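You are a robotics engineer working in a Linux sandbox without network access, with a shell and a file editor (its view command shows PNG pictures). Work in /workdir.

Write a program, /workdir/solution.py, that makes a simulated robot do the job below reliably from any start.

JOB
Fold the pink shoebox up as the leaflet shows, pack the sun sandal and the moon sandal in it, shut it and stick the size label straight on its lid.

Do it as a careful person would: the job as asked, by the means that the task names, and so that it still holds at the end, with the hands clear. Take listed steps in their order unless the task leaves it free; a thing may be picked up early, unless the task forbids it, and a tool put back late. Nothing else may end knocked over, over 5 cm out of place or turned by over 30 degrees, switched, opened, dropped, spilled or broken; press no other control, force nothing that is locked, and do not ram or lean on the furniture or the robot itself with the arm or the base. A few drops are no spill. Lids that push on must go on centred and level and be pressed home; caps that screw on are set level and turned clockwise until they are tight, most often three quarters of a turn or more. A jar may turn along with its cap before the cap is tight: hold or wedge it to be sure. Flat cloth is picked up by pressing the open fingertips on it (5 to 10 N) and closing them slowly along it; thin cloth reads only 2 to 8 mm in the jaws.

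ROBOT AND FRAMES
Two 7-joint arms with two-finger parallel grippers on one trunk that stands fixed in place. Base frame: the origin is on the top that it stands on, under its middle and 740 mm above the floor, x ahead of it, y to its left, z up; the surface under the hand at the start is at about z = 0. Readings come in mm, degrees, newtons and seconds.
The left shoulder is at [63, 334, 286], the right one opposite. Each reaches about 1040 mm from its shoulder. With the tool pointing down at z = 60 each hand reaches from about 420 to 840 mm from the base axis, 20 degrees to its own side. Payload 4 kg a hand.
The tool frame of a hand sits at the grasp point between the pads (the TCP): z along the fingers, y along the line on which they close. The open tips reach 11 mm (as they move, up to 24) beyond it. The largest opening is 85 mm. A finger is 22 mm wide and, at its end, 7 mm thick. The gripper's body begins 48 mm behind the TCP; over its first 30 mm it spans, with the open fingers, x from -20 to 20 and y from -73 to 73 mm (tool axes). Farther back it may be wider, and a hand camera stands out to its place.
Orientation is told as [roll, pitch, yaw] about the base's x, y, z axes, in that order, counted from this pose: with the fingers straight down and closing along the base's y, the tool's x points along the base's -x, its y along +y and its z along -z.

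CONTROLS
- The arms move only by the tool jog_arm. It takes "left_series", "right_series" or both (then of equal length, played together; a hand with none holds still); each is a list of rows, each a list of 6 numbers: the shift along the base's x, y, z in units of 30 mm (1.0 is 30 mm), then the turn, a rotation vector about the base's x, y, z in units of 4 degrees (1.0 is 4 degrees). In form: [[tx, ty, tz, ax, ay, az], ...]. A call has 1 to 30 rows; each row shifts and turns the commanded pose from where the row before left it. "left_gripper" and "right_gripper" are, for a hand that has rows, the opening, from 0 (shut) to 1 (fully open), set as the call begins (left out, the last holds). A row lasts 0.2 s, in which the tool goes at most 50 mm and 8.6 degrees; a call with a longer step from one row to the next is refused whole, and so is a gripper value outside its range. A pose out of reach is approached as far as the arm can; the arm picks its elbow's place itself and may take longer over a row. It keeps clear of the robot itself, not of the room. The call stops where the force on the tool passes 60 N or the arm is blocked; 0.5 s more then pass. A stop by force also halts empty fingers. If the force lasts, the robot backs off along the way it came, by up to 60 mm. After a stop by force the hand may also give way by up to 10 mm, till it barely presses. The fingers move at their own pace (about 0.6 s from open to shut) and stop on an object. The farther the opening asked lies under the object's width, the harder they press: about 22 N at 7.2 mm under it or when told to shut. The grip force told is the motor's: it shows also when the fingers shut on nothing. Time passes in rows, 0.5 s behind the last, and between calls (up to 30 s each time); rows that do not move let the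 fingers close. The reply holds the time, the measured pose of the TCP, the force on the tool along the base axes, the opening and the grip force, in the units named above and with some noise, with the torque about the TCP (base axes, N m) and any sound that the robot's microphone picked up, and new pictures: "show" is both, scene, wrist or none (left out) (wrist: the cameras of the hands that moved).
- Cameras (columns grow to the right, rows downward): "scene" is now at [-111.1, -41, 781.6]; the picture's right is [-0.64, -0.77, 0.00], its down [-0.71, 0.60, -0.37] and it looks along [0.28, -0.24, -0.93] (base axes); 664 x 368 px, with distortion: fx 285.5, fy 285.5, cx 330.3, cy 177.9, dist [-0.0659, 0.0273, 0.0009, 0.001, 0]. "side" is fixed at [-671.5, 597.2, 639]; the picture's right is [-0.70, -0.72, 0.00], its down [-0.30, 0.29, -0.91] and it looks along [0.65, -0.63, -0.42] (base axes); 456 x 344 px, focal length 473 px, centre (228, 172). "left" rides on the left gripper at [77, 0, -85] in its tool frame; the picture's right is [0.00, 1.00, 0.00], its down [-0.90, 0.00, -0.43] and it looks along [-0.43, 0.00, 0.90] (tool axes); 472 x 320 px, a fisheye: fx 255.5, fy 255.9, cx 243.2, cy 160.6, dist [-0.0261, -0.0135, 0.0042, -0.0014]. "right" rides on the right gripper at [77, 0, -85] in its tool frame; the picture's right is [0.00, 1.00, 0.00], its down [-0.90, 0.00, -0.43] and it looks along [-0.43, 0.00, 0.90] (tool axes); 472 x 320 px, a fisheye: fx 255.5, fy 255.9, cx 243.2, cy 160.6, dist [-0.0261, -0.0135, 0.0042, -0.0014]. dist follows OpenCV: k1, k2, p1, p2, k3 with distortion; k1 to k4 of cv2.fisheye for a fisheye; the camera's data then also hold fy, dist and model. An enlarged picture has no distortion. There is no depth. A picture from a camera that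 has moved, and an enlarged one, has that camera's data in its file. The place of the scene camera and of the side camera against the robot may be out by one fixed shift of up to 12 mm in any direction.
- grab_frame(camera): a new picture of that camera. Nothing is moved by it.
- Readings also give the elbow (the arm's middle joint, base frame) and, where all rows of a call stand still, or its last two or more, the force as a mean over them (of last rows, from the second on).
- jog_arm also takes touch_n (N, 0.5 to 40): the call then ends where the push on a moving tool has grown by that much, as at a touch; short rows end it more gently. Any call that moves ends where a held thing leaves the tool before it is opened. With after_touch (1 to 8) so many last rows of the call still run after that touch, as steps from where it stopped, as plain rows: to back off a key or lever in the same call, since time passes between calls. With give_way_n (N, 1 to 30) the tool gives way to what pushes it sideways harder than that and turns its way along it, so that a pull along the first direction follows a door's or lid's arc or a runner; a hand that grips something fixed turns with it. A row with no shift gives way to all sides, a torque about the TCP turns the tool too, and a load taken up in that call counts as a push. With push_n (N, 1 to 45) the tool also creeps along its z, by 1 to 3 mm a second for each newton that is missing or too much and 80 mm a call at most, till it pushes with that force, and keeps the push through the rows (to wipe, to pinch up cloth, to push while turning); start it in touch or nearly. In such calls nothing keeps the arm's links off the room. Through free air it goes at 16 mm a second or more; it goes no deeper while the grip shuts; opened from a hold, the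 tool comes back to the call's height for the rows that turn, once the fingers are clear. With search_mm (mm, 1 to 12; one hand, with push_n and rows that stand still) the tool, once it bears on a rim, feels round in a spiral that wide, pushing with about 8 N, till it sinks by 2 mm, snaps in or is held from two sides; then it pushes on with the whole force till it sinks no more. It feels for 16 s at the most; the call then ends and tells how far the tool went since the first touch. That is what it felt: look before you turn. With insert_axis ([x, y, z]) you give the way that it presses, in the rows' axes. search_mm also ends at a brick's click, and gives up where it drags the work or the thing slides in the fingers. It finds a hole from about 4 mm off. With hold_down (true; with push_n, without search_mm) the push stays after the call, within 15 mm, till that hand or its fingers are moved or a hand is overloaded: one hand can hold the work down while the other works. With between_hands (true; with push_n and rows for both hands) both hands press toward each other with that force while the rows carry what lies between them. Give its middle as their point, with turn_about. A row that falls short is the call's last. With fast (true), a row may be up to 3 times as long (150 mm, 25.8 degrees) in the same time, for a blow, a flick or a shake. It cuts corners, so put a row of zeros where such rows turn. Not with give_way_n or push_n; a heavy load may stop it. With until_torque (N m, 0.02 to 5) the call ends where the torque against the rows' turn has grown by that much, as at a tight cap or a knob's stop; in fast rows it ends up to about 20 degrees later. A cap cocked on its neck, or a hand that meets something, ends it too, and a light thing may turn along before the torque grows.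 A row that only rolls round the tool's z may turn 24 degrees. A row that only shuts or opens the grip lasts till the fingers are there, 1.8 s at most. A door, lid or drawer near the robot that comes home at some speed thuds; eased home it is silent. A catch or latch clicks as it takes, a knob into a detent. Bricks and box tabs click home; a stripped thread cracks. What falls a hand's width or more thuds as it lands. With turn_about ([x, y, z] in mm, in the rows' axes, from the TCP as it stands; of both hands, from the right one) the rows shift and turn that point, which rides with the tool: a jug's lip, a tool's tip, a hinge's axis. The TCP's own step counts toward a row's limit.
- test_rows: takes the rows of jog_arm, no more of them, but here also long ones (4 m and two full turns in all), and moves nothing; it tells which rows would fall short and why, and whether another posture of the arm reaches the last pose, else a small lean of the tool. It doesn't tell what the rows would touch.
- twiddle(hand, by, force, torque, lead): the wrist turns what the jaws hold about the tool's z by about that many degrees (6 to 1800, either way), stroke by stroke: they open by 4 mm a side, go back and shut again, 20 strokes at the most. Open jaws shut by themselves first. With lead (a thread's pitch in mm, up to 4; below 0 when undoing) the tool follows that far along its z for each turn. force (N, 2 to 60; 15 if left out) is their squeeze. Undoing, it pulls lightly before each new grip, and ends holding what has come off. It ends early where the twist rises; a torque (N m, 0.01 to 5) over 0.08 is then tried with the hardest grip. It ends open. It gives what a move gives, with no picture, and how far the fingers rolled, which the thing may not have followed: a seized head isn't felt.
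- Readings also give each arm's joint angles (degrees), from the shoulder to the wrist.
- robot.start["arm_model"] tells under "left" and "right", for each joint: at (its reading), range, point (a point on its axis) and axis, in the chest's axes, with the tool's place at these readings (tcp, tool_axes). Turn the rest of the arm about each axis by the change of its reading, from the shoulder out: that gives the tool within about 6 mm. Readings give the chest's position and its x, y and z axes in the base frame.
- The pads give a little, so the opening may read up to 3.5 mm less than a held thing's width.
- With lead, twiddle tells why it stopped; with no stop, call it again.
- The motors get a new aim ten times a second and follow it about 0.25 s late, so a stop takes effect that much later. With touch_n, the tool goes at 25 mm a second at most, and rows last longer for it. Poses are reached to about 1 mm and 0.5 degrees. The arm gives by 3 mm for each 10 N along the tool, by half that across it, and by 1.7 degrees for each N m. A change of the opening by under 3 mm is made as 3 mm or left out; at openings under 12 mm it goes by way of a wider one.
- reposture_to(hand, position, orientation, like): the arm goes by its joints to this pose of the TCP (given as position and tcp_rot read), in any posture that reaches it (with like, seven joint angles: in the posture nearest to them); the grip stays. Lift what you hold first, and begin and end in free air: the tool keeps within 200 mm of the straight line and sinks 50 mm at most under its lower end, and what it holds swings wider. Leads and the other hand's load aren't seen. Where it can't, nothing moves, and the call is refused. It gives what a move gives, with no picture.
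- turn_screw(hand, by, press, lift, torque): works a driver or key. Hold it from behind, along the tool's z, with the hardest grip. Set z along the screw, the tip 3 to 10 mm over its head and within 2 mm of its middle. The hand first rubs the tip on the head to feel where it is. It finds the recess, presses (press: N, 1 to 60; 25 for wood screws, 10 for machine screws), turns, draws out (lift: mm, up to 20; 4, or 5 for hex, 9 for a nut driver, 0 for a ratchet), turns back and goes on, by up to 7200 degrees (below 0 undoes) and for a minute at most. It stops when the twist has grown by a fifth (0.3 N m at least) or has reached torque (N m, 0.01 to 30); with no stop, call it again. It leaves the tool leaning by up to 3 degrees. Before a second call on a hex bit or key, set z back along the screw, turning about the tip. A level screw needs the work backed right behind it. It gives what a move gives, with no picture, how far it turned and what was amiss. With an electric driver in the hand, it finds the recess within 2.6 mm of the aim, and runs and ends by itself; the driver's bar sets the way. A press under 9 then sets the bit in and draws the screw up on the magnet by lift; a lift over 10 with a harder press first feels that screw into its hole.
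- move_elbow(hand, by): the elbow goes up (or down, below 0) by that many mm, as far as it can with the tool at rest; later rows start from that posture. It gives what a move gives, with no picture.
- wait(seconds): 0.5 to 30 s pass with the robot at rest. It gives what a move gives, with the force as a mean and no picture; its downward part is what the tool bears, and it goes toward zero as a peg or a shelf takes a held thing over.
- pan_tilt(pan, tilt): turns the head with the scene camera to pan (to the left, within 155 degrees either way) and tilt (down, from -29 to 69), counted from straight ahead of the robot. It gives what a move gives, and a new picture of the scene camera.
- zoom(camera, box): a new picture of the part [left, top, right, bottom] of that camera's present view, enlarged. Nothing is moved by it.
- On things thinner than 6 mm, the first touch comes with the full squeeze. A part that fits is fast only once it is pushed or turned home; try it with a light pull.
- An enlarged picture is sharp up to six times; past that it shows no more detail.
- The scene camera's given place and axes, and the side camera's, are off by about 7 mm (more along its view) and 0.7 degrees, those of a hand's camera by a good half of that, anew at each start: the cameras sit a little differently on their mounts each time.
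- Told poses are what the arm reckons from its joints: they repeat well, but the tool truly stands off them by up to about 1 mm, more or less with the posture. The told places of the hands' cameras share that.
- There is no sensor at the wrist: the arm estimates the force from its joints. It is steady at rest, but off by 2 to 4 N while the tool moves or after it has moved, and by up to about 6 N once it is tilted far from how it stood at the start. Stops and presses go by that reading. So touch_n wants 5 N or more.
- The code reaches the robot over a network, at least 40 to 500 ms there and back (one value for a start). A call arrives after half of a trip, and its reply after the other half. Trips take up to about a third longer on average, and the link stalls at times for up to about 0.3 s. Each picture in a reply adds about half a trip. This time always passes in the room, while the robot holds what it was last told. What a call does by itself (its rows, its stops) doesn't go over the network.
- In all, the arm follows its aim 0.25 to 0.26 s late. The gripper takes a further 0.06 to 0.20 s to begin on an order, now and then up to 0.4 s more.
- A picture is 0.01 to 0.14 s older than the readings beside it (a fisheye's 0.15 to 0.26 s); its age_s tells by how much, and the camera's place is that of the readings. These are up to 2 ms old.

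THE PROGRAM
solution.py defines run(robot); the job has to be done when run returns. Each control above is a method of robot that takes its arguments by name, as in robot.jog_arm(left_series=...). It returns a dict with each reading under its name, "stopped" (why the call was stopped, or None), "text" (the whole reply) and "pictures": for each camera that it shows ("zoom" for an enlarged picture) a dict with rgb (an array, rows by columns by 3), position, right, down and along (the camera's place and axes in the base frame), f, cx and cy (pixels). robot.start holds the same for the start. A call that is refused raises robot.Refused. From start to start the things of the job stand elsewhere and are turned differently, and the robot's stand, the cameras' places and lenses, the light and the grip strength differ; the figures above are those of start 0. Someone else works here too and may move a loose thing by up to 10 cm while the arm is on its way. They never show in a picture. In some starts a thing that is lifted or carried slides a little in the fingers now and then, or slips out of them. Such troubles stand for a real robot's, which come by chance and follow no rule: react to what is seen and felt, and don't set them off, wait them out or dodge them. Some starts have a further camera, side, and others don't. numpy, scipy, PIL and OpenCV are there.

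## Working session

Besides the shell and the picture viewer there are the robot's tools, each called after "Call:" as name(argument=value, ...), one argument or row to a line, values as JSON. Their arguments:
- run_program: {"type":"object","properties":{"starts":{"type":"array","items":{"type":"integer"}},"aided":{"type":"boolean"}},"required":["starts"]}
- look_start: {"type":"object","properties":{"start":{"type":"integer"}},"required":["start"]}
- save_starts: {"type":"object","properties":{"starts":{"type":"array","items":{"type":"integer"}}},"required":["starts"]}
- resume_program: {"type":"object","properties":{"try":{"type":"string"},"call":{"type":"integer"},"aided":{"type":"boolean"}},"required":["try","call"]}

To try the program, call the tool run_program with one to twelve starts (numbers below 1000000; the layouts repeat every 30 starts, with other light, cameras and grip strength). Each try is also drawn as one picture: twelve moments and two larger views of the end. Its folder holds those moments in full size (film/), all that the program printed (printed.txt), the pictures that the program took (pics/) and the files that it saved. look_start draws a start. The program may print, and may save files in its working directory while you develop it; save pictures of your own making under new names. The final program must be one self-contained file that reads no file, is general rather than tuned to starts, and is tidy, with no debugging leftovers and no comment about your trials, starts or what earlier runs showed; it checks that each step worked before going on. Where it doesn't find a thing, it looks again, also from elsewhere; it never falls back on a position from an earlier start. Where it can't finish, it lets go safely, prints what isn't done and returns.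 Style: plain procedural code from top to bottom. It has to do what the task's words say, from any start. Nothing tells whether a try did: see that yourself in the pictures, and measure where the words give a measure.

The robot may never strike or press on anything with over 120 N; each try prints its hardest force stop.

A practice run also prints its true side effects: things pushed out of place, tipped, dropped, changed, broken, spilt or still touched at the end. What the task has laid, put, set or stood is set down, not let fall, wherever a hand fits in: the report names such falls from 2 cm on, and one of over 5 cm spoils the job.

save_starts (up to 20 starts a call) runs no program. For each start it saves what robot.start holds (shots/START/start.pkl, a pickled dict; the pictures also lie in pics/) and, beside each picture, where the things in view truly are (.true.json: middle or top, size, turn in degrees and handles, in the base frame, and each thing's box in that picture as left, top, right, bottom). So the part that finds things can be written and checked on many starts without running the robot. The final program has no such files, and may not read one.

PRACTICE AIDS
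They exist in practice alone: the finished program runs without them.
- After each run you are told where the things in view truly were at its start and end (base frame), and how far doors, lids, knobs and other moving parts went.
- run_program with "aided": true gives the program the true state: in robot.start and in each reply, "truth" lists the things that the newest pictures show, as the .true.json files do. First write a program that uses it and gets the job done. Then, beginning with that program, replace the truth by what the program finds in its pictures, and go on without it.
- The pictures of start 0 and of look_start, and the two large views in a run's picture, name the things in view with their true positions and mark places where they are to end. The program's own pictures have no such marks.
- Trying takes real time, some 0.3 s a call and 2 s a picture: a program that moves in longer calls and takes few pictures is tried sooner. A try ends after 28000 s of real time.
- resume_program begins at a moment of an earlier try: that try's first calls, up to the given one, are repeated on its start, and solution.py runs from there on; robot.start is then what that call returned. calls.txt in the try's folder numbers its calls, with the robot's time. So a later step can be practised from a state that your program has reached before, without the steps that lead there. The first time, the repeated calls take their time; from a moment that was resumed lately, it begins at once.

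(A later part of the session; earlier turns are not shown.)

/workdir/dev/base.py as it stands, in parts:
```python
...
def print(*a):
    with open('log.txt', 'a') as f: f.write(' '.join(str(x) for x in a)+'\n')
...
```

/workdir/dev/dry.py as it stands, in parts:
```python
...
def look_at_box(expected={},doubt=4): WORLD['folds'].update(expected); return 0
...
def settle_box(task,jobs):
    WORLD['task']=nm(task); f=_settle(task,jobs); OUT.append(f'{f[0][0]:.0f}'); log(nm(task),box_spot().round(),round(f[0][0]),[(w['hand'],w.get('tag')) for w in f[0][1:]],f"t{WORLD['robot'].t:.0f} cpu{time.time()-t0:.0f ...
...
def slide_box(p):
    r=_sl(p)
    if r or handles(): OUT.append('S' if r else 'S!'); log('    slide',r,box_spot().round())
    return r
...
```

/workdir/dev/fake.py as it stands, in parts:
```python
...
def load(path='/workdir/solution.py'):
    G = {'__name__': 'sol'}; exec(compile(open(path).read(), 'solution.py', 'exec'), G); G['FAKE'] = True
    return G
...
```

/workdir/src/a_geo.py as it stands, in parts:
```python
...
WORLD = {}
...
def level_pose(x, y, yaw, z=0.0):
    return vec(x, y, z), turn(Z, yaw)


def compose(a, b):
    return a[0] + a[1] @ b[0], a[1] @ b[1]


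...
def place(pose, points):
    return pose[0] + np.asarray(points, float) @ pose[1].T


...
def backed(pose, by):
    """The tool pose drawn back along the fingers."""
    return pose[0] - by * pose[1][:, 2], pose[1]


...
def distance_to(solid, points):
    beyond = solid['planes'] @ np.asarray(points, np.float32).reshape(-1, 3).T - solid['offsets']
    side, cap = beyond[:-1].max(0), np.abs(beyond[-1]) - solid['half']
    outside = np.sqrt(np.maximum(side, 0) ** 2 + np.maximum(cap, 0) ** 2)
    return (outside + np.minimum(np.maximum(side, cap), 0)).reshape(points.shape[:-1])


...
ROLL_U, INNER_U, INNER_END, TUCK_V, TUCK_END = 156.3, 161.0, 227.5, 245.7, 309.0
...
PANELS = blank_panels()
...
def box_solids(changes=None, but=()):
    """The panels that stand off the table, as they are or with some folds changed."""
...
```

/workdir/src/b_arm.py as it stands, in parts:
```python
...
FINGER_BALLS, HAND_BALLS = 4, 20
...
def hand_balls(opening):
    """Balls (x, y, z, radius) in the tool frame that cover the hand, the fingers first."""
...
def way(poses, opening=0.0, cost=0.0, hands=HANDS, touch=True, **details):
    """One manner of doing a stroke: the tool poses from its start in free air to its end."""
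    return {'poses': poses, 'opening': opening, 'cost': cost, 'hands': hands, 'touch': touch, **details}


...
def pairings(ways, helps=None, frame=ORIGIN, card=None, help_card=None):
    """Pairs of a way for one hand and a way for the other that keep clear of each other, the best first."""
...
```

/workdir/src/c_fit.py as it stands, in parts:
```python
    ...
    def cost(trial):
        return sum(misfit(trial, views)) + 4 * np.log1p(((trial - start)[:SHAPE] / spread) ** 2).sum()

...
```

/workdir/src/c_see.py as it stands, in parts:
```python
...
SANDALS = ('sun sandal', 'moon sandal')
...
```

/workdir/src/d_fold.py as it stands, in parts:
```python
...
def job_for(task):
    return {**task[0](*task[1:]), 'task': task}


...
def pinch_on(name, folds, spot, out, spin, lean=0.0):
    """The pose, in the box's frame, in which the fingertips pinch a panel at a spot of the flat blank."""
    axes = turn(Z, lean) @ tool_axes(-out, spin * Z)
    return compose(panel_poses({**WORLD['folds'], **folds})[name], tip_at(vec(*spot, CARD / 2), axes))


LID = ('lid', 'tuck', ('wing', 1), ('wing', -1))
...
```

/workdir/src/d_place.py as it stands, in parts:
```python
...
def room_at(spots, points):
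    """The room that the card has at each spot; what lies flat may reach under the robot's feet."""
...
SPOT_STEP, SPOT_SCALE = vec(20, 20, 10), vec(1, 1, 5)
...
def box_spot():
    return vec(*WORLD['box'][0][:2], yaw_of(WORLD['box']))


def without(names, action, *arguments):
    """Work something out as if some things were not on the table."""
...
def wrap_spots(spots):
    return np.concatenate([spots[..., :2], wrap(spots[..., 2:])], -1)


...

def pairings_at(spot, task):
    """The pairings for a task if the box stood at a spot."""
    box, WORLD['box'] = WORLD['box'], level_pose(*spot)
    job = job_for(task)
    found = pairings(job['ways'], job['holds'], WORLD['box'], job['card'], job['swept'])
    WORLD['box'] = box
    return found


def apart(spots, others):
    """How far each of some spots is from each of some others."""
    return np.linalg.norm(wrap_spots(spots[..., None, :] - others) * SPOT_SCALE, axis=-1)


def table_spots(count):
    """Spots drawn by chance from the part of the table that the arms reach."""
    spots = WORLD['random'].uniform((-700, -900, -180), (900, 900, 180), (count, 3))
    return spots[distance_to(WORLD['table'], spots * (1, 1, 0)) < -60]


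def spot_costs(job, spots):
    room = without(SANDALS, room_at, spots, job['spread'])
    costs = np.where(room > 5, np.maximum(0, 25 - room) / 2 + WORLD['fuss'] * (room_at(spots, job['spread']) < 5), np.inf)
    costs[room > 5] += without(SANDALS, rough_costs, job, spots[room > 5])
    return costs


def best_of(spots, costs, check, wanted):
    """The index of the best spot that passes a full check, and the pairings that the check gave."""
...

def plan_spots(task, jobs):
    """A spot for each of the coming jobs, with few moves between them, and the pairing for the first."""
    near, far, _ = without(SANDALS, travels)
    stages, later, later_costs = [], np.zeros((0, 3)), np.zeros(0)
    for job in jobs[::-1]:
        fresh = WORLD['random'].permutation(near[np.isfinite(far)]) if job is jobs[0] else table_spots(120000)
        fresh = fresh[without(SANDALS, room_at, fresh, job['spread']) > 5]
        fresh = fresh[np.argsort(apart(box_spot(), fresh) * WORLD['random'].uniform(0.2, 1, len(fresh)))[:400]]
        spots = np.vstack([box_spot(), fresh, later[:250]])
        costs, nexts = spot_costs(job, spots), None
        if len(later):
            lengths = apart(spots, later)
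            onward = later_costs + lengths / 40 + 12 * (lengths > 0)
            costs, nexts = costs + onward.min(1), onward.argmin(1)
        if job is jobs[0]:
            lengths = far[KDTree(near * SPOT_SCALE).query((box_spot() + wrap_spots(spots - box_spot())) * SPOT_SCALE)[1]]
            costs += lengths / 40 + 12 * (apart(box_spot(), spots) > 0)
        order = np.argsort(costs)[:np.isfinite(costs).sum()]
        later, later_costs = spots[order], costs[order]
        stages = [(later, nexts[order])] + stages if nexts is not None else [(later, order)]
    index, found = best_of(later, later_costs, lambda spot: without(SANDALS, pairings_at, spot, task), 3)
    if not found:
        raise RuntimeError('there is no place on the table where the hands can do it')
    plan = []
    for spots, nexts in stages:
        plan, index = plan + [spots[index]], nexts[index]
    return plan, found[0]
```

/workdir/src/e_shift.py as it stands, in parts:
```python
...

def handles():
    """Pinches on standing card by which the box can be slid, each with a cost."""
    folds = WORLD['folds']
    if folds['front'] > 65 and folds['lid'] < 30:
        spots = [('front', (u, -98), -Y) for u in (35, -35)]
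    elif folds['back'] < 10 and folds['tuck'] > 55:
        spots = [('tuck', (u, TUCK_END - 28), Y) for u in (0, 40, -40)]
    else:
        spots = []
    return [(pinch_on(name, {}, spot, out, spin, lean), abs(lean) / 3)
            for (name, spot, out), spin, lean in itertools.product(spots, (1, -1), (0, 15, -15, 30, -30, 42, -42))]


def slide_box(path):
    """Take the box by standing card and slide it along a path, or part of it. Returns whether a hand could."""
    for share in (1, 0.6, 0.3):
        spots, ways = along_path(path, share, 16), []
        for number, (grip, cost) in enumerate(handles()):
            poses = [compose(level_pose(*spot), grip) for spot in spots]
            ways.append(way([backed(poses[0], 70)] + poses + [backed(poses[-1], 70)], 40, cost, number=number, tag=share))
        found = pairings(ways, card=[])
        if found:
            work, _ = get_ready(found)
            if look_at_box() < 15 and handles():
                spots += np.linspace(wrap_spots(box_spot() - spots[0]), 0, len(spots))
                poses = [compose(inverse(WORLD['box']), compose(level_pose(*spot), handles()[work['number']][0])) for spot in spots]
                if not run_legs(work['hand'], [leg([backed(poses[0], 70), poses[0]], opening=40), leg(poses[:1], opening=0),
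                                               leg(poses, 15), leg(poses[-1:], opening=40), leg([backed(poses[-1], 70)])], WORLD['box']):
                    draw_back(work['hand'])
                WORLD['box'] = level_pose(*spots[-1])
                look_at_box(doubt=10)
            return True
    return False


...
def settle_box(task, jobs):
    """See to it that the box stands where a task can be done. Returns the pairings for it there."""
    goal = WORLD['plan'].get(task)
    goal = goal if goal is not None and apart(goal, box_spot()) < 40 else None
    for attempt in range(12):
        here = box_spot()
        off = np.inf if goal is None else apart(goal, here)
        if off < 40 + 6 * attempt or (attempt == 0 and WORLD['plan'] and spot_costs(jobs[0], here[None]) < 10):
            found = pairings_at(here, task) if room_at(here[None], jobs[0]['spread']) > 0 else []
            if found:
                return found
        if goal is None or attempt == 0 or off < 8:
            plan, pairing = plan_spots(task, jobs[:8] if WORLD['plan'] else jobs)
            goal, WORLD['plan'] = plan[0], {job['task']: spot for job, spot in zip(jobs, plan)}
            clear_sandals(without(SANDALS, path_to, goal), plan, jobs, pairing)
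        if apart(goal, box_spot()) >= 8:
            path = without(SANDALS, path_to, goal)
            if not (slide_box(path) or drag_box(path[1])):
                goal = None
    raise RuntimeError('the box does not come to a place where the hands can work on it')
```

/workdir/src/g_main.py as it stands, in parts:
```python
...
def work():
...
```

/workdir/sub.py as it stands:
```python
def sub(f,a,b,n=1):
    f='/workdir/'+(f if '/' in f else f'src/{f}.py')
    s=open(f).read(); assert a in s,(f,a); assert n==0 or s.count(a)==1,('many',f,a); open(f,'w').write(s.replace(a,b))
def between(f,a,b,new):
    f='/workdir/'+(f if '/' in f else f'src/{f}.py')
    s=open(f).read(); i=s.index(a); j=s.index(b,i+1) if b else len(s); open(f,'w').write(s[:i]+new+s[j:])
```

```bash
cd /workdir && cat dev/stub.py dev/dry.py dev/fake.py; cat /tmp/d5.txt | cut -c1-200
```

```text
# ---- dev helpers
import time, pickle, traceback, glob, os
from PIL import Image
np.set_printoptions(precision=1, suppress=True, linewidth=200)
T = {}; T0 = time.time(); D = {'calls': 0, 'looks': 0, 'task': 'survey', 'seen': set(), 'count': {}, 'raw': []}
def log(*a):
    with open('log.txt', 'a') as f: f.write(' '.join(str(x) for x in a)+'\n')
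class Counting:
    def __init__(s, r): s.r = r; s.Refused = r.Refused; s.start = r.start
    def __getattr__(s, k):
        def f(**kw):
            try: out = getattr(s.r, k)(**kw)
            except s.Refused as e: log('   REFUSED', k, str(e)[:200]); raise
            D['calls'] += 1; return out
        return f
_note = note
def note(reply):
    for t in reply.get('truth') or []:
        T[t['name'].replace('pink shoebox ', '')] = t; D['seen'].add(t['name'].replace('pink shoebox ', ''))
    if reply.get('stopped'): log('   STOP', f"#{D['calls']}", reply['stopped'][:110])
    for l in reply.get('text', '').split('\n'):
        if l.startswith('heard'): log('     ', l[:80])
    return _note(reply)
TN = {'front': 'front wall', 'back': 'back wall', 'lid': 'lid', 'tuck': 'tuck flap'}
for s_, n_ in ((1, 'right'), (-1, 'left')):
    TN.update({('front ear', s_): n_+' front ear', ('back ear', s_): n_+' back ear', ('outer', s_): n_+' outer wall', ('rim', s_): n_+' wall top', ('inner', s_): n_+' inner wall', ('wing', s_): n_+' lid wing'})
def short(n): return n if isinstance(n, str) else ''.join(w[0] for w in n[0].split())+'+-'[n[1] < 0]
def true_box():
    b = T['pink shoebox']; yaw = b['yaw']
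    ys = [yaw+wrap(heading(np.array(T[TN[n]]['axis'])*PANELS[n][2][0])-yaw) for n in ('front', 'back', 'lid', 'tuck') if TN[n] in D['seen']]
    return level_pose(b['centre'][0], b['centre'][1], np.clip(np.mean(ys), yaw-0.5, yaw+0.5) if ys else yaw)
def true_folds(): return {k: T[n]['now'] for k, n in TN.items() if n in D['seen']}
def ints(v): return str(np.round(v).astype(int).tolist()).replace(' ', '')
LAST = {}
def changes(folds):
    now = {short(k): round(v) for k, v in folds.items()}
    out = ' '.join(f'{k}={v}' for k, v in now.items() if abs(LAST.get(k, 0)-v) > 2); LAST.update({k: v for k, v in now.items() if abs(LAST.get(k, 0)-v) > 2})
    return out
def st(h):
    return f"{h[0]} e{ints((tool_pose(h)[0]-WORLD['aim'][h][0])@WORLD['box'][1])} F{ints(reading(h, 'contact_force')@WORLD['box'][1])} o{reading(h, 'opening')}"
def peek(label='', cams=()): log(label)
_developed = developed
def developed(picture, camera):
    p = _developed(picture, camera)
    p['raw'] = {**picture, 'kind': 'x '+camera, 'reading': {k: v for k, v in WORLD['reading'].items() if k not in ('pictures', 'text', 'truth', 'arm_model')}, 'load': dict(WORLD['load'])}
    return p
def record(kind, pictures, **more):
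    D['looks'] += 1
    keep = {k: WORLD.get(k) for k in ('box', 'folds', 'things', 'mounts', 'tints', 'poster', 'table', 'solids')}
    pickle.dump({'kind': kind, 'task': D['task'], 'pictures': [p['raw'] for p in pictures], 'W': keep, 'T': T, 'seen': D['seen'], 'call': D['calls'],
                 'true': (true_box(), true_folds()) if 'pink shoebox' in T else None, **more}, open(f"look{D['looks']:03d}.pkl", 'wb'))
def compare(what):
    if 'pink shoebox' not in T:
        log(f"   {what}{D['looks']}", ints(box_spot()), changes({k: WORLD['folds'][k] for k in PANELS})); return
    box, folds = true_box(), true_folds(); e = compose(inverse(box), WORLD['box'])
    bad = {k: WORLD['folds'][k]-v for k, v in folds.items() if abs(WORLD['folds'][k]-v) > 4}
    log(f"   {what}{D['looks']}", ints([*box[0][:2], yaw_of(box)]), f"tilt{T['pink shoebox']['tilt']}"*(T['pink shoebox']['tilt'] > 1), changes(folds), '| err', vec(*e[0][:2], yaw_of(e)), ' '.join(f'{short(k)}{v:+.0f}' for k, v in bad.items()))
    if TRUST == 0 or (TRUST == 1 and (np.linalg.norm(e[0]) > 5 or max(map(abs, [0, *bad.values()])) > 15)):
        WORLD['box'] = box; WORLD['folds'].update(folds)
        if TRUST: log('   !! took truth')
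_fit_box, _fit_blank = globals().get('fit_box'), globals().get('fit_blank')
def fit_box(pictures, *a):
    record('box', pictures, args=a); r = True
    if _fit_box: r = _fit_box(pictures, *a)
    compare('look'); D['seen'] = set()
    return r
def fit_blank(pictures):
    record('blank', pictures)
    if _fit_blank: _fit_blank(pictures)
    compare('blank'); D['seen'] = set()
_find = find
def find(name, pictures, grid):
    pose = _find(name, pictures, grid)
    if grid is not GRID: record('find', pictures, name=name, grid=grid[len(grid)//2, len(grid)//2])
    t = T.get(name if name != 'shoebox' else 'pink shoebox')
    log(f"   find{D['looks']}"*(grid is not GRID) or '   guess', name, pose and ints([*pose[0][:2], yaw_of(pose)]), t and ('true', ints([*t['centre'], t['yaw']+90*(name in SANDALS), t['tilt']])), t and 'box' in WORLD and name in SANDALS and ('inbox', ints(place(inverse(WORLD['box']), t['centre']))))
    return pose
_find_sheet = find_sheet
def find_sheet(pictures, frame):
    record('sheet', pictures, frame=frame); pose = _find_sheet(pictures, frame); t = T.get('size label')
    log(f"   sheet{D['looks']}", pose and (place(inverse(frame), pose[0]), round(yaw_of(compose(inverse(frame), pose)), 1)), t and ('true', place(inverse(frame), t['centre']), t['yaw'], t['tilt'], round(yaw_of(frame))))
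    return pose if TRUST else frame
_get_ready = get_ready
def get_ready(found):
    w, h = _get_ready(found)
    if 'tag' in w: log('  ready', len(found), [(x['hand'][0], round(x['cost']), round(x.get('room', 0)), x.get('tag')) for x in (w, h)])
    return w, h
def nm(t): return t[0].__name__[:-4]+''.join(str(a)[:2] for a in t[1:])
_settle = settle_box
def settle_box(task, jobs):
    D['task'] = nm(task); k = D['count'][nm(task)] = D['count'].get(nm(task), 0)+1
    pickle.dump({'W': {k: v for k, v in WORLD.items() if k != 'robot'}, 'T': T, 'D': D}, open(f"at{D['calls']}.pkl", 'wb'))
    log(f"== {nm(task)} #{D['calls']} t{WORLD['reading']['t']:.0f} real{time.time()-T0:.0f} cpu{time.process_time():.0f}")
    if k > MOST or nm(task) in UNTIL: raise KeyboardInterrupt('dev stop')
    return _settle(task, jobs)
def wrapf(name, show):
    g = globals()[name]
    def f(*a):
        r = g(*a); log('  ', name, show(r, *a)); return r
    globals()[name] = f
wrapf('plan_spots', lambda r, *a: ints([p for i, p in enumerate(r[0]) if i == 0 or (p != r[0][i-1]).any()]))
wrapf('drag_box', lambda r, g: (r, ints(g)))
wrapf('slide_box', lambda r, p: (r, ints(p)))
_move = move
def move(hand, poses, *a, **k):
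    r = _move(hand, poses, *a, **k)
    if r == 'it fell short': log('   fell short', hand, ints(tool_pose(hand)[0]-poses[-1][0]), ints(reading(hand, 'joint angles')))
    return r
wrapf('draw_back', lambda r, h: h)
_run = run
def run(robot):
    robot = Counting(robot)
    try:
        if robot.start.get('t', 1) > 0:
            files = [f for r in RESUME for f in glob.glob(f'/workdir/runs/{r}.pkl')]
            c = min((pickle.load(open(f, 'rb')) for f in files), key=lambda c: abs(c['W']['reading']['t']-robot.start.get('t', 0)))
            WORLD.update(c['W'], robot=robot); T.update(c['T']); D.update(c['D'], count={}); patch_world()
            work()
        else: _run(robot)
        log('DONE', f"t{WORLD['reading']['t']:.0f} real{time.time()-T0:.0f} cpu{time.process_time():.0f}")
    except (Exception, KeyboardInterrupt): log(traceback.format_exc()[-600:])
def patch_world(): pass
TRUST, MOST, UNTIL, RESUME = 0, 3, (), ()
# kinematic dry run of the whole flow on a stored layout: python3 dev/dry.py [-v] starts
exec(open('dev/off.py').read())
sys.path.insert(0,'dev'); from fake import Fake
import traceback
V='-v' in sys.argv; OUT=[]
def log(*a):
    if V or '!!!' in str(a[0]): print(*a)
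def peek(*a): pass
def st(h): return ''
def look_at_box(expected={},doubt=4): WORLD['folds'].update(expected); return 0
def glance(name,hand): return True
def seek(name):
    note_thing(name,WORLD['things'][name])
def hand_picture(h): return None
def find_sheet(p,frame): return frame
def nm(t): return t[0].__name__[:-4]+''.join(str(a)[:2] for a in t[1:])
_settle=settle_box
def settle_box(task,jobs):
    WORLD['task']=nm(task); f=_settle(task,jobs); OUT.append(f'{f[0][0]:.0f}'); log(nm(task),box_spot().round(),round(f[0][0]),[(w['hand'],w.get('tag')) for w in f[0][1:]],f"t{WORLD['robot'].t:.0f} cpu{time.time()-t0:.0f}"); return f
def wrapf(name,letter):
    g=globals()[name]
    def f(*a):
        r=g(*a); OUT.append(letter+('!' if r is False else '')); log('   ',name,np.array([p for i,p in enumerate(r[0]) if i==0 or (p!=r[0][i-1]).any()]).round().astype(int).tolist() if name=='plan_spots' else WORLD['things'][a[0]][0] if name=='lay_aside' else (r,box_spot().round())); return r
    globals()[name]=f
for a in (('drag_box','D'),('lay_aside','P'),('plan_spots','F')): wrapf(*a)
_sl=slide_box
def slide_box(p):
    r=_sl(p)
    if r or handles(): OUT.append('S' if r else 'S!'); log('    slide',r,box_spot().round())
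    return r
_gr=get_ready
def get_ready(f):
    try: return _gr(f)
    except RuntimeError:
        log('   no route',len(f),[(reading(h,'joint angles').round(), round(float(clearance(h,arm_balls(h,reading(h,'joint angles'),float(reading(h,'opening'))),box_solids(),False)))) for h in HANDS],[(w['hand'],w['joints'].round(),round(float(clearance(w['hand'],arm_balls(w['hand'],w['joints'],float(reading(w['hand'],'opening'))),box_solids(),False)))) for p in f[:1] for w in p[1:]]); raise
for n in [int(a) for a in sys.argv[1:] if a.isdigit()]:
    T=room_of(n); t0=time.time(); OUT.clear()
    r=Fake(globals(),n); WORLD.update(robot=r,things={},plan={},fuss=0); WORLD['front first']='-b' not in sys.argv; note(r.start); WORLD['aim']={h:tool_pose(h) for h in HANDS}
    WORLD['folds'].update(dict.fromkeys(SANDALS+('nudged','labelled','rubbed'),0)); note_thing('size label',WORLD['label'])
    for k in SANDALS: note_thing(k,compose(tpose(T[k]),level_pose(0,0,90)))
    try: work(); e='ok'
    except Exception as x:
        e=f"FAIL {WORLD.get('task')} {x}"
        if V or not isinstance(x,RuntimeError): traceback.print_exc(-4)
    print(n,e,' '.join(OUT),f't{r.t:.0f} cpu{time.time()-t0:.0f}',flush=True)
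# kinematic stand-in for the robot: python3 dev/fake.py START | checkpoint.pkl
import sys, pickle, json, glob, os, time
import numpy as np
from scipy.spatial.transform import Rotation
def load(path='/workdir/solution.py'):
    G = {'__name__': 'sol'}; exec(compile(open(path).read(), 'solution.py', 'exec'), G); G['FAKE'] = True
    return G
class Fake:
    class Refused(Exception): pass
    def __init__(s, G, src):
        s.G = G; s.t = 0; s.n = 0
        if str(src).isdigit():
            d = pickle.load(open(f'/workdir/shots/{src}/start.pkl', 'rb')); th = {}
            for f in glob.glob(f'/workdir/shots/{src}/pics/*.true.json'):
                for t in json.load(open(f))['things']: th[t['name']] = t
            s.truth = list(th.values())
        else:
            c = pickle.load(open(src, 'rb')); d = c['W']['reading']; s.truth = list(c['T'].values())
        s.q = {h: np.array(d[h+'_joint angles'], float) for h in ('left', 'right')}
        s.g = {h: d[h+'_opening'] for h in s.q}
        s.start = s.reply()
    def reply(s):
        r = {'t': s.t, 'stopped': None, 'truth': s.truth, 'pictures': {'scene': None}, 'text': ''}; s.n += 1
        for h, q in s.q.items():
            p, R = s.G['forward'](h, q)[2:4]
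            r.update({h+'_position': p, h+'_tcp_rot': Rotation.from_matrix(R @ s.G['DOWN']).as_euler('xyz', degrees=True), h+'_joint angles': q.copy(), h+'_opening': s.g[h], h+'_contact_force': [0, 0, 15]})
        return r
    def jog_arm(s, **kw):
        for h in s.q:
            p, R = s.G['forward'](h, s.q[h])[2:4]
            if h+'_gripper' in kw: s.g[h] = 43 if abs(kw[h+'_gripper']*85-28) < .01 else kw[h+'_gripper']*85
            for row in kw.get(h+'_series', []):
                p = p+np.array(row[:3])*30; R = Rotation.from_rotvec(np.radians(row[3:])*4).as_matrix() @ R
                q, e = s.G['follow'](h, s.q[h][None], p[None], R[None]); s.q[h] = s.G['follow'](h, q, p[None], R[None])[0][0]; s.t += 0.2
                if e[0] > 30 or (q[0] > s.G['JOINT_HIGH']).any() or (q[0] < s.G['JOINT_LOW']).any(): s.G['log']('!!! jog beyond limits', h, q[0].round(), e)
        s.t += 0.8
        return s.reply()
    def reposture_to(s, hand, position, orientation, like):
        s.t += 1.5+np.abs(s.q[hand]-like).max()/40; s.q[hand] = np.array(like); return s.reply()
    def wait(s, seconds): s.t += seconds; return s.reply()
    def pan_tilt(s, **k): return s.reply()
    def grab_frame(s, **k): return s.reply()
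if __name__ == '__main__':
    G = load(); G['log'] = print
    G['snap'] = G['peek'] = G['mark'] = lambda *a, **k: None
    sb = G['see_box']
    G['see_box'] = lambda *a, **k: print('see', *a) if 'box' in G['WORLD'] else sb()
    r = Fake(G, sys.argv[1]); G['run'](r); print('sim time', r.t, 'calls', r.n)
```

```bash
cd /workdir && export OPENBLAS_NUM_THREADS=1 OMP_NUM_THREADS=1; (python3 dev/dry.py -v 5 > /tmp/v5.txt 2>&1 &) ; python3 dev/dry.py -v 2 > /tmp/v2.txt 2>&1; sleep 5; tail -32 /tmp/v5.txt | cut -c1-330; tail -16 /tmp/v2.txt | cut -c1-330; cat dev/off.py
```

```text
    
  File "/workdir/dev/dry.py", line 33, in get_ready
    try: return _gr(f)
                ~~~^^^
  File "b_arm", line 402, in get_ready
RuntimeError: the hands find no way to the work
    plan_spots [[333, -342, 2], [344, -285, -28]]
    lay_aside [246.   95.4   1. ]
    lay_aside [171.1 -35.3   1. ]
    drag_box (True, array([ 343., -329.,    2.]))
front_wall [ 343. -329.    2.] 30 [('right', (1, 0)), ('left', ((0, 35), 300, -40))] t63 cpu21
tuck_lift [ 343. -329.    2.] 37 [('left', (1, 0)), ('right', ((0, 150), 90, -40))] t108 cpu23
back_wall [ 343. -329.    2.] 45 [('left', (-1, 0, 30)), ('right', ((0, -15), 90, -15))] t145 cpu25
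earfr1 [ 343. -329.    2.] 25 [('right', (1, 0)), ('left', ((-125, 0), 60, 15))] t195 cpu27
earba1 [ 343. -329.    2.] 41 [('left', (1, 15)), ('right', ((-125, 0), 120, -28))] t227 cpu29
    plan_spots [[353, -277, -69], [421, -336, -60]]
    slide True [ 353. -277.  -69.]
earfr-1 [ 353. -277.  -69.] 11 [('left', (-1, 0)), ('right', ((125, 0), 210, -15))] t285 cpu39
earba-1 [ 353. -277.  -69.] 10 [('left', (1, 0)), ('right', ((125, 0), 210, -15))] t313 cpu41
side_crease1 [ 353. -277.  -69.] 30 [('right', (1, 0)), ('left', ((-40, 0), 0, -15))] t340 cpu42
side_roll1 [ 353. -277.  -69.] 47 [('right', (-1, 0, 42, -1)), ('left', (1, 0))] t386 cpu44
side_crease-1 [ 353. -277.  -69.] 54 [('left', (1, -12)), ('right', ((40, 0), 180, -15))] t430 cpu46
side_roll-1 [ 353. -277.  -69.] 42 [('left', (1, -12, 42, -1)), ('right', ((86, 0, 69.7), 180, -15))] t478 cpu47
packsu [ 353. -277.  -69.] 42 [('left', (0, -15)), ('right', None)] t524 cpu49
nudge [ 353. -277.  -69.] 16 [('left', (0, 0)), ('right', None)] t562 cpu50
packmo [ 353. -277.  -69.] 32 [('left', (180, 0)), ('right', None)] t576 cpu52
wing1 [ 353. -277.  -69.] 18 [('right', (1, 15, 38)), ('left', (45, -1, 15, 0))] t610 cpu53
wing-1 [ 353. -277.  -69.] 19 [('left', (1, 0, 38)), ('right', (45, 1, 0, 0))] t637 cpu54
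raise_lid [ 353. -277.  -69.] 25 [('right', (1, 0, 20)), ('left', None)] t668 cpu55
    plan_spots [[386, -324, -28]]
   no route 12 [(array([ 60.,   5.,   0.,  90.,   0.,  85., 106.]), 119), (array([ 11.,   4.,   0., 112.,  -0.,  65.,  10.]), 65)] [('right', array([-19.,  17.,   0., 128., -16.,  45., -38.]), -7), ('left', array([ 60.,   5.,   0.,  90.,   0.,  85., 106.]), 119)]
5 FAIL tuck_in the hands find no way to the work F P P D 30 37 45 25 41 F S 11 10 30 47 54 42 42 16 32 18 19 25 F t693 cpu59
side_crease-1 [369. 298.  56.] 30 [('right', (1, 0)), ('left', ((40, 0), 180, -15))] t484 cpu45
    plan_spots [[330, 360, 59], [430, 345, 62], [305, 405, 20]]
    slide True [330. 360.  59.]
side_roll-1 [330. 360.  59.] 19 [('right', (1, 0, 42, 1)), ('left', ((86, 0, 69.7), 180, 0))] t545 cpu53
    plan_spots [[330, 360, 59], [435, 367, 73], [320, 354, 8]]
packsu [330. 360.  59.] 58 [('left', (180, 15)), ('right', None)] t591 cpu58
nudge [330. 360.  59.] 15 [('left', (180, 12)), ('right', None)] t631 cpu59
    plan_spots [[410, 338, 67], [339, 414, 18]]
    slide True [410. 338.  67.]
packmo [410. 338.  67.] 41 [('left', (0, 0)), ('right', None)] t656 cpu65
wing1 [410. 338.  67.] 62 [('left', (1, 30, 38)), ('right', (45, 1, 15, 0))] t684 cpu66
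wing-1 [410. 338.  67.] 18 [('right', (1, 15, 38)), ('left', (45, 1, 0, 0))] t717 cpu67
raise_lid [410. 338.  67.] 27 [('left', (-1, -15, 20)), ('right', None)] t747 cpu68
    plan_spots [[389, 406, 24]]
   no route 6 [(array([-34.,  15., -23., 101.,  -7.,  74.,  36.]), 64), (array([40.,  5.,  0., 90.,  0., 85., 46.]), 135)] [('left', array([ -2.,  27.,   0., 107.,  -0.,  46., -65.]), -2), ('right', array([40.,  5.,  0., 90.,  0., 85., 46.]), 135)]
2 FAIL tuck_in the hands find no way to the work F P P D D D 30 34 F S S 43 75 20 17 F S 20 24 70 30 F S 19 F 58 15 F S 41 62 18 27 F t776 cpu72
# offline helpers: exec(open('dev/off.py').read())
import pickle,sys,time,glob,json
from PIL import Image
for f_ in ('a_geo','b_arm','c_see'): exec(compile(open(f'/workdir/src/{f_}.py').read(),f_,'exec'))
np.set_printoptions(precision=1,suppress=True,linewidth=200)
def fresh():
    WORLD.clear(); WORLD.update(load={h: np.zeros((0, 4)) for h in HANDS}, solids={}, random=np.random.default_rng(0), folds={n: 0. for n in PANELS}, mounts={c:np.zeros(6) for c in ('scene',)+HANDS}, tints={}, clicks=0, poster=[], things={})
def cam_of(s): return s['kind'].split()[-1] if s['kind'].split()[-1] in HANDS else 'scene'
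def dev(s):
    WORLD['reading']=s['reading']; return developed(s,cam_of(s))
def data(n): return pickle.load(open(f'/workdir/data/{n}.pkl','rb'))
def tpose(t,z=0): return level_pose(*t['centre'][:2],t['yaw'],z)
def sheet(tiles,cols,name='a',scale=1):
    h=max(t.shape[0] for t in tiles); w=max(t.shape[1] for t in tiles); M=np.zeros((h*((len(tiles)+cols-1)//cols),w*cols,3),np.uint8)
    for i,t in enumerate(tiles): M[h*(i//cols):h*(i//cols)+t.shape[0],w*(i%cols):w*(i%cols)+t.shape[1]]=t
    if scale!=1: M=cv2.resize(M,None,fx=scale,fy=scale,interpolation=cv2.INTER_AREA)
    Image.fromarray(M).save(f'/workdir/pics/{name}.png'); print(M.shape)
for f_ in ('c_fit','c_look','d_place','d_fold','e_shift','e_pack','f_label','g_main'): exec(compile(open(f'/workdir/src/{f_}.py').read(),f_,'exec'))
def room_of(n):
    fresh(); S=data(n); T=S[-1]['truth']; P=[dev(s) for s in S if not s['kind'].startswith('zoom')]
    map_room(P); WORLD['box']=tpose(T['pink shoebox'])
    b=covered([p[3] for p in PANELS.values()],WORLD['box'])
    for k in SANDALS: b|=covered([SANDAL],compose(tpose(T[k]),level_pose(0,0,90)))
    b=grown(b,25)
    for p in P: b|=chart([p],('table',))[0]>.9
    mark_bare(b); WORLD['label']=tpose(T['size label'],FEEDER_TOP); WORLD['reading']=S[0]['reading']
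    return T
JOBS=[(tuck_lift_job,),(back_wall_job,),(front_wall_job,),(ear_job,'front',1),(ear_job,'back',1),(ear_job,'front',-1),(ear_job,'back',-1),(side_crease_job,1),(side_roll_job,1),(side_crease_job,-1),(side_roll_job,-1),(wing_job,1),(wing_job,-1),(raise_lid_job,),(tuck_in_job,),(press_lid_job,)]

def look(run,i):
    L=pickle.load(open(f'/workdir/runs/{run}/look{i:03d}.pkl','rb'))
    m=WORLD.get('mounts') if WORLD.get('run')==run else None
    fresh(); WORLD.update({k:v for k,v in L['W'].items() if v is not None}); WORLD['run']=run
    if m: WORLD['mounts']=m
    P=[]
    for s in L['pictures']: WORLD['load']=s['load']; P.append(dev(s))
    return L,P
def overlay(p,box,folds,col=(0,255,0),im=None):
    im=p['rgb'].copy() if im is None else im
    for n,pose in panel_poses(folds,box).items():
        pts=place(pose,at_height(along_edges(PANELS[n][3],6),CARD/2)); ok=(pts-p['pose'][0])@p['pose'][1][:,2]>10
        for q in project(p,pts[ok]): cv2.circle(im,tuple(np.clip(q,-9,2000).round().astype(int).tolist()),0,col,-1)
    return im
def draw_map(extra=()):
    im=np.zeros(GRID.shape[:2]+(3,),np.uint8); im[distance_to(WORLD['table'],GRID)<0]=(70,100,150); im[WORLD['elbow room']==0]=(160,100,40)
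    for k,s in WORLD['solids'].items(): im[distance_to(s,GRID+20*Z)<0]=(200,0,0) if k in SANDALS else (120,120,120)
    im[covered([place(p,at_height(PANELS[n][3],0))[:,:2] for n,p in panel_poses(WORLD['folds'],WORLD['box']).items()])]=(255,170,190)
    im[beside_posts(GRID+30*Z)<0]=255
    return im[::-1,::-1].transpose(1,0,2)[50:-70,50:-50].copy()
```

```bash
cd /workdir && cat sub.py && python3 - <<'EOF'
from sub import *
between('e_shift','def handles():','def slide_box(path):','''def handles():
    """Pinches on standing card by which the box can be slid, each with a cost."""
    folds, spots = WORLD['folds'], []
    if folds['front'] > 65 and folds['lid'] < 40:
        spots = [('front', (u, -104), -Y) for u in (35, -35)]
        spots += [(('outer', side), (side * 134, -30), side * X) for side in (1, -1) if folds['outer', side] > 80]
    elif folds['back'] < 10 and folds['tuck'] > 55:
        spots = [('tuck', (u, TUCK_END - 28), Y) for u in (0, 40, -40)]
    return [(pinch_on(name, {}, spot, out, spin, lean), abs(lean) / 3 + abs(spot[0]) / 10)
            for (name, spot, out), spin, lean in itertools.product(spots, (1, -1), (0, 15, -15, 30, -30, 42, -42))]


def beside_lid(grip):
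    """Whether the hand keeps off a raised lid on its way into a pinch."""
    balls = hand_balls(40)[FINGER_BALLS:]
    centres = np.array([place(compose(WORLD['box'], backed(grip, by)), balls[:, :3]) for by in (0, 35, 70)])
    return WORLD['folds']['lid'] < 5 or all((distance_to(solid, centres) - balls[:, 3]).min() > 0
                                            for solid in box_solids(but=set(PANELS) - set(LID)))


''')
sub('e_shift',"""            ways.append(way([backed(poses[0], 70)] + poses + [backed(poses[-1], 70)], 40, cost, number=number, tag=share))""",
"""            if beside_lid(grip):
                ways.append(way([backed(poses[0], 70)] + poses + [backed(poses[-1], 70)], 40, cost, number=number, tag=share))""")
sub('e_shift',"if look_at_box() < 15 and handles():","if look_at_box() < 15 and len(handles()) > work['number']:")
between('d_place','def pairings_at(spot, task):','def apart(','''def pairings_at(spot, jobs):
    """The pairings for the first of some jobs if the box stood at a spot; none unless the others can be done there too."""
    box, folds = WORLD['box'], WORLD['folds']
    for job in jobs[::-1]:
        WORLD.update(box=level_pose(*spot), folds=job['folds'])
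        job = job_for(job['task'])
        found = pairings(job['ways'], job['holds'], WORLD['box'], job['card'], job['swept'])
        if not found:
            break
    WORLD.update(box=box, folds=folds)
    return found


''')
sub('d_fold',"return {**task[0](*task[1:]), 'task': task}","return {**task[0](*task[1:]), 'task': task, 'folds': dict(WORLD['folds'])}")
between('d_place','def plan_spots(task, jobs):',"    plan = []\n",'''def at_one_spot(jobs):
    """The first job, with those after it if the box can hardly be moved between them."""
    return jobs[:4] if len(jobs) > 1 and jobs[0]['folds']['lid'] < 5 < jobs[1]['folds']['lid'] else jobs[:1]


def plan_spots(jobs):
    """A spot for each of the coming jobs, with few moves between them, and the pairing for the first."""
    near, far, _ = without(SANDALS, travels)
    stages, later, later_costs, toll = [], np.zeros((0, 3)), np.zeros(0), 0
    for job in jobs[::-1]:
        fresh = WORLD['random'].permutation(near[np.isfinite(far)]) if job is jobs[0] else table_spots(120000)
        fresh = fresh[without(SANDALS, room_at, fresh, job['spread']) > 5]
        fresh = fresh[np.argsort(apart(box_spot(), fresh) * WORLD['random'].uniform(0.2, 1, len(fresh)))[:400]]
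        spots = np.vstack([box_spot(), fresh, later[:250]])
        costs, nexts = spot_costs(job, spots), None
        if len(later):
            lengths = apart(spots, later)
            onward = later_costs + lengths / 40 + toll * (lengths > 0)
            costs, nexts = costs + onward.min(1), onward.argmin(1)
        toll = 12 if job['folds']['lid'] < 5 else 80
        if job is jobs[0]:
            lengths = far[KDTree(near * SPOT_SCALE).query((box_spot() + wrap_spots(spots - box_spot())) * SPOT_SCALE)[1]]
            costs += lengths / 40 + toll * (apart(box_spot(), spots) > 0)
        order = np.argsort(costs)[:np.isfinite(costs).sum()]
        later, later_costs = spots[order], costs[order]
        stages = [(later, nexts[order])] + stages if nexts is not None else [(later, order)]
    for together in (at_one_spot(jobs), jobs[:1]):
        index, found = best_of(later, later_costs, lambda spot: without(SANDALS, pairings_at, spot, together), 3)
        if found:
            break
    else:
        raise RuntimeError('there is no place on the table where the hands can do it')
''')
between('e_shift','def settle_box(task, jobs):',"            goal, WORLD['plan'] =",'''def settle_box(task, jobs):
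    """See to it that the box stands where a task can be done. Returns the pairings for it there."""
    goal = WORLD['plan'].get(task)
    goal = goal if goal is not None and apart(goal, box_spot()) < 40 else None
    for attempt in range(12):
        here = box_spot()
        off = np.inf if goal is None else apart(goal, here)
        if off < 40 + 6 * attempt or (attempt == 0 and WORLD['plan'] and spot_costs(jobs[0], here[None]) < 10):
            together = at_one_spot(jobs) if attempt < 3 else jobs[:1]
            found = pairings_at(here, together) if room_at(here[None], jobs[0]['spread']) > 0 else []
            if found:
                return found
        if goal is None or attempt == 0 or off < 8:
            plan, pairing = plan_spots(jobs[:8] if WORLD['plan'] else jobs)
''')
EOF
export OPENBLAS_NUM_THREADS=1 OMP_NUM_THREADS=1; (python3 dev/dry.py -v 5 > /tmp/v5.txt 2>&1 &) ; python3 dev/dry.py -v 2 > /tmp/v2.txt 2>&1; sleep 3; tail -12 /tmp/v5.txt | cut -c1-330; tail -12 /tmp/v2.txt | cut -c1-330
```

```text
def sub(f,a,b,n=1):
    f='/workdir/'+(f if '/' in f else f'src/{f}.py')
    s=open(f).read(); assert a in s,(f,a); assert n==0 or s.count(a)==1,('many',f,a); open(f,'w').write(s.replace(a,b))
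def between(f,a,b,new):
    f='/workdir/'+(f if '/' in f else f'src/{f}.py')
    s=open(f).read(); i=s.index(a); j=s.index(b,i+1) if b else len(s); open(f,'w').write(s[:i]+new+s[j:])
packsu [ 353. -277.  -69.] 42 [('left', (0, -15)), ('right', None)] t524 cpu46
nudge [ 353. -277.  -69.] 16 [('left', (0, 0)), ('right', None)] t562 cpu47
packmo [ 353. -277.  -69.] 32 [('left', (180, 0)), ('right', None)] t576 cpu48
wing1 [ 353. -277.  -69.] 18 [('right', (1, 15, 38)), ('left', (45, -1, 15, 0))] t610 cpu50
wing-1 [ 353. -277.  -69.] 19 [('left', (1, 0, 38)), ('right', (45, 1, 0, 0))] t638 cpu51
raise_lid [ 353. -277.  -69.] 25 [('right', (1, 0, 20)), ('left', None)] t668 cpu53
    plan_spots [[353, -277, -69]]
tuck_in [ 353. -277.  -69.] 30 [('left', (-1, -40, 15)), ('right', (1, 0, 25))] t693 cpu57
press_lid [ 353. -277.  -69.] 11 [('left', (180, 0)), ('right', None)] t721 cpu57
label [ 353. -277.  -69.] 37 [('right', ((-1, -1, -45, 42), 35)), ('left', None)] t739 cpu58
rub [ 353. -277.  -69.] 7 [('right', (270, 0)), ('left', None)] t777 cpu61
5 ok F P P D 30 37 45 25 41 F S 11 10 30 47 54 42 42 16 32 18 19 25 F 30 11 37 7 t825 cpu61
    slide True [410. 338.  67.]
packmo [410. 338.  67.] 41 [('left', (0, 0)), ('right', None)] t656 cpu62
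wing1 [410. 338.  67.] 62 [('left', (1, 30, 38)), ('right', (45, 1, 15, 0))] t685 cpu63
wing-1 [410. 338.  67.] 18 [('right', (1, 15, 38)), ('left', (45, 1, 0, 0))] t718 cpu64
    plan_spots [[327, 436, 10]]
    slide True [327. 436.  10.]
raise_lid [327. 436.  10.] 3 [('left', (1, 0, 20)), ('right', None)] t767 cpu73
tuck_in [327. 436.  10.] 16 [('right', (-1, 0, 30)), ('left', (1, 0, 25))] t788 cpu74
press_lid [327. 436.  10.] 10 [('left', (135, 0)), ('right', None)] t812 cpu75
label [327. 436.  10.] 32 [('right', ((-1, -1, 20, 54), 35)), ('left', None)] t829 cpu76
rub [327. 436.  10.] 15 [('left', (90, 0)), ('right', None)] t873 cpu78
2 ok F P P D D D 30 34 F S S 43 75 20 17 F S 20 24 70 30 F S 19 F 58 15 F S 41 62 18 F S 3 16 10 32 15 t928 cpu78
```

```bash
cd /workdir && python3 - <<'EOF'
import json,glob
th={}
for f in glob.glob('shots/5/pics/*.true.json'):
    d=json.load(open(f))
    print(d.keys())
    for t in d['things']: th[t['name']]=t
for k,t in th.items():
    if 'shoebox ' in k and 'label' not in k: continue
    print({a:b for a,b in t.items() if a not in('box',)})
EOF
ls runs | tail -5; sed -n 1,40p runs/059_start5/printed.txt | cut -c1-200; ls runs/059_start5 | grep -v '^look\|^at'
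```

```text
dict_keys(['time_s', 'things'])
dict_keys(['time_s', 'things'])
dict_keys(['time_s', 'things'])
dict_keys(['time_s', 'things'])
{'name': 'pink shoebox', 'centre': [270.0, -400.0, 1.0], 'size': [176.0, 120.0, 2.0], 'yaw': -24.0, 'tilt': 0, 'foot_top_z': [0.0, 2.0]}
{'name': 'sun sandal', 'centre': [291.0, -60.0, 14.0], 'size': [49.0, 128.0, 28.0], 'yaw': 99.0, 'tilt': 0, 'foot_top_z': [0.0, 29.0]}
{'name': 'moon sandal', 'centre': [152.0, -174.0, 14.0], 'size': [49.0, 128.0, 28.0], 'yaw': -40.0, 'tilt': 0, 'foot_top_z': [0.0, 29.0]}
{'name': 'size label', 'centre': [596.0, -519.0, 75.0], 'size': [92.0, 92.0, 0.0], 'yaw': -71.0, 'tilt': 0, 'foot_top_z': [74.0, 76.0]}
{'name': 'leaflet', 'centre': [611.0, -85.0, 133.0], 'size': [420.0, 193.0, 265.0], 'yaw': -48.0, 'tilt': 0, 'foot_top_z': [0.0, 265.0]}
058_start29
058_start33
058_start39
059_start0
059_start5
calls.txt
film
film.png
log.txt
pics
printed.txt
solution.py
```

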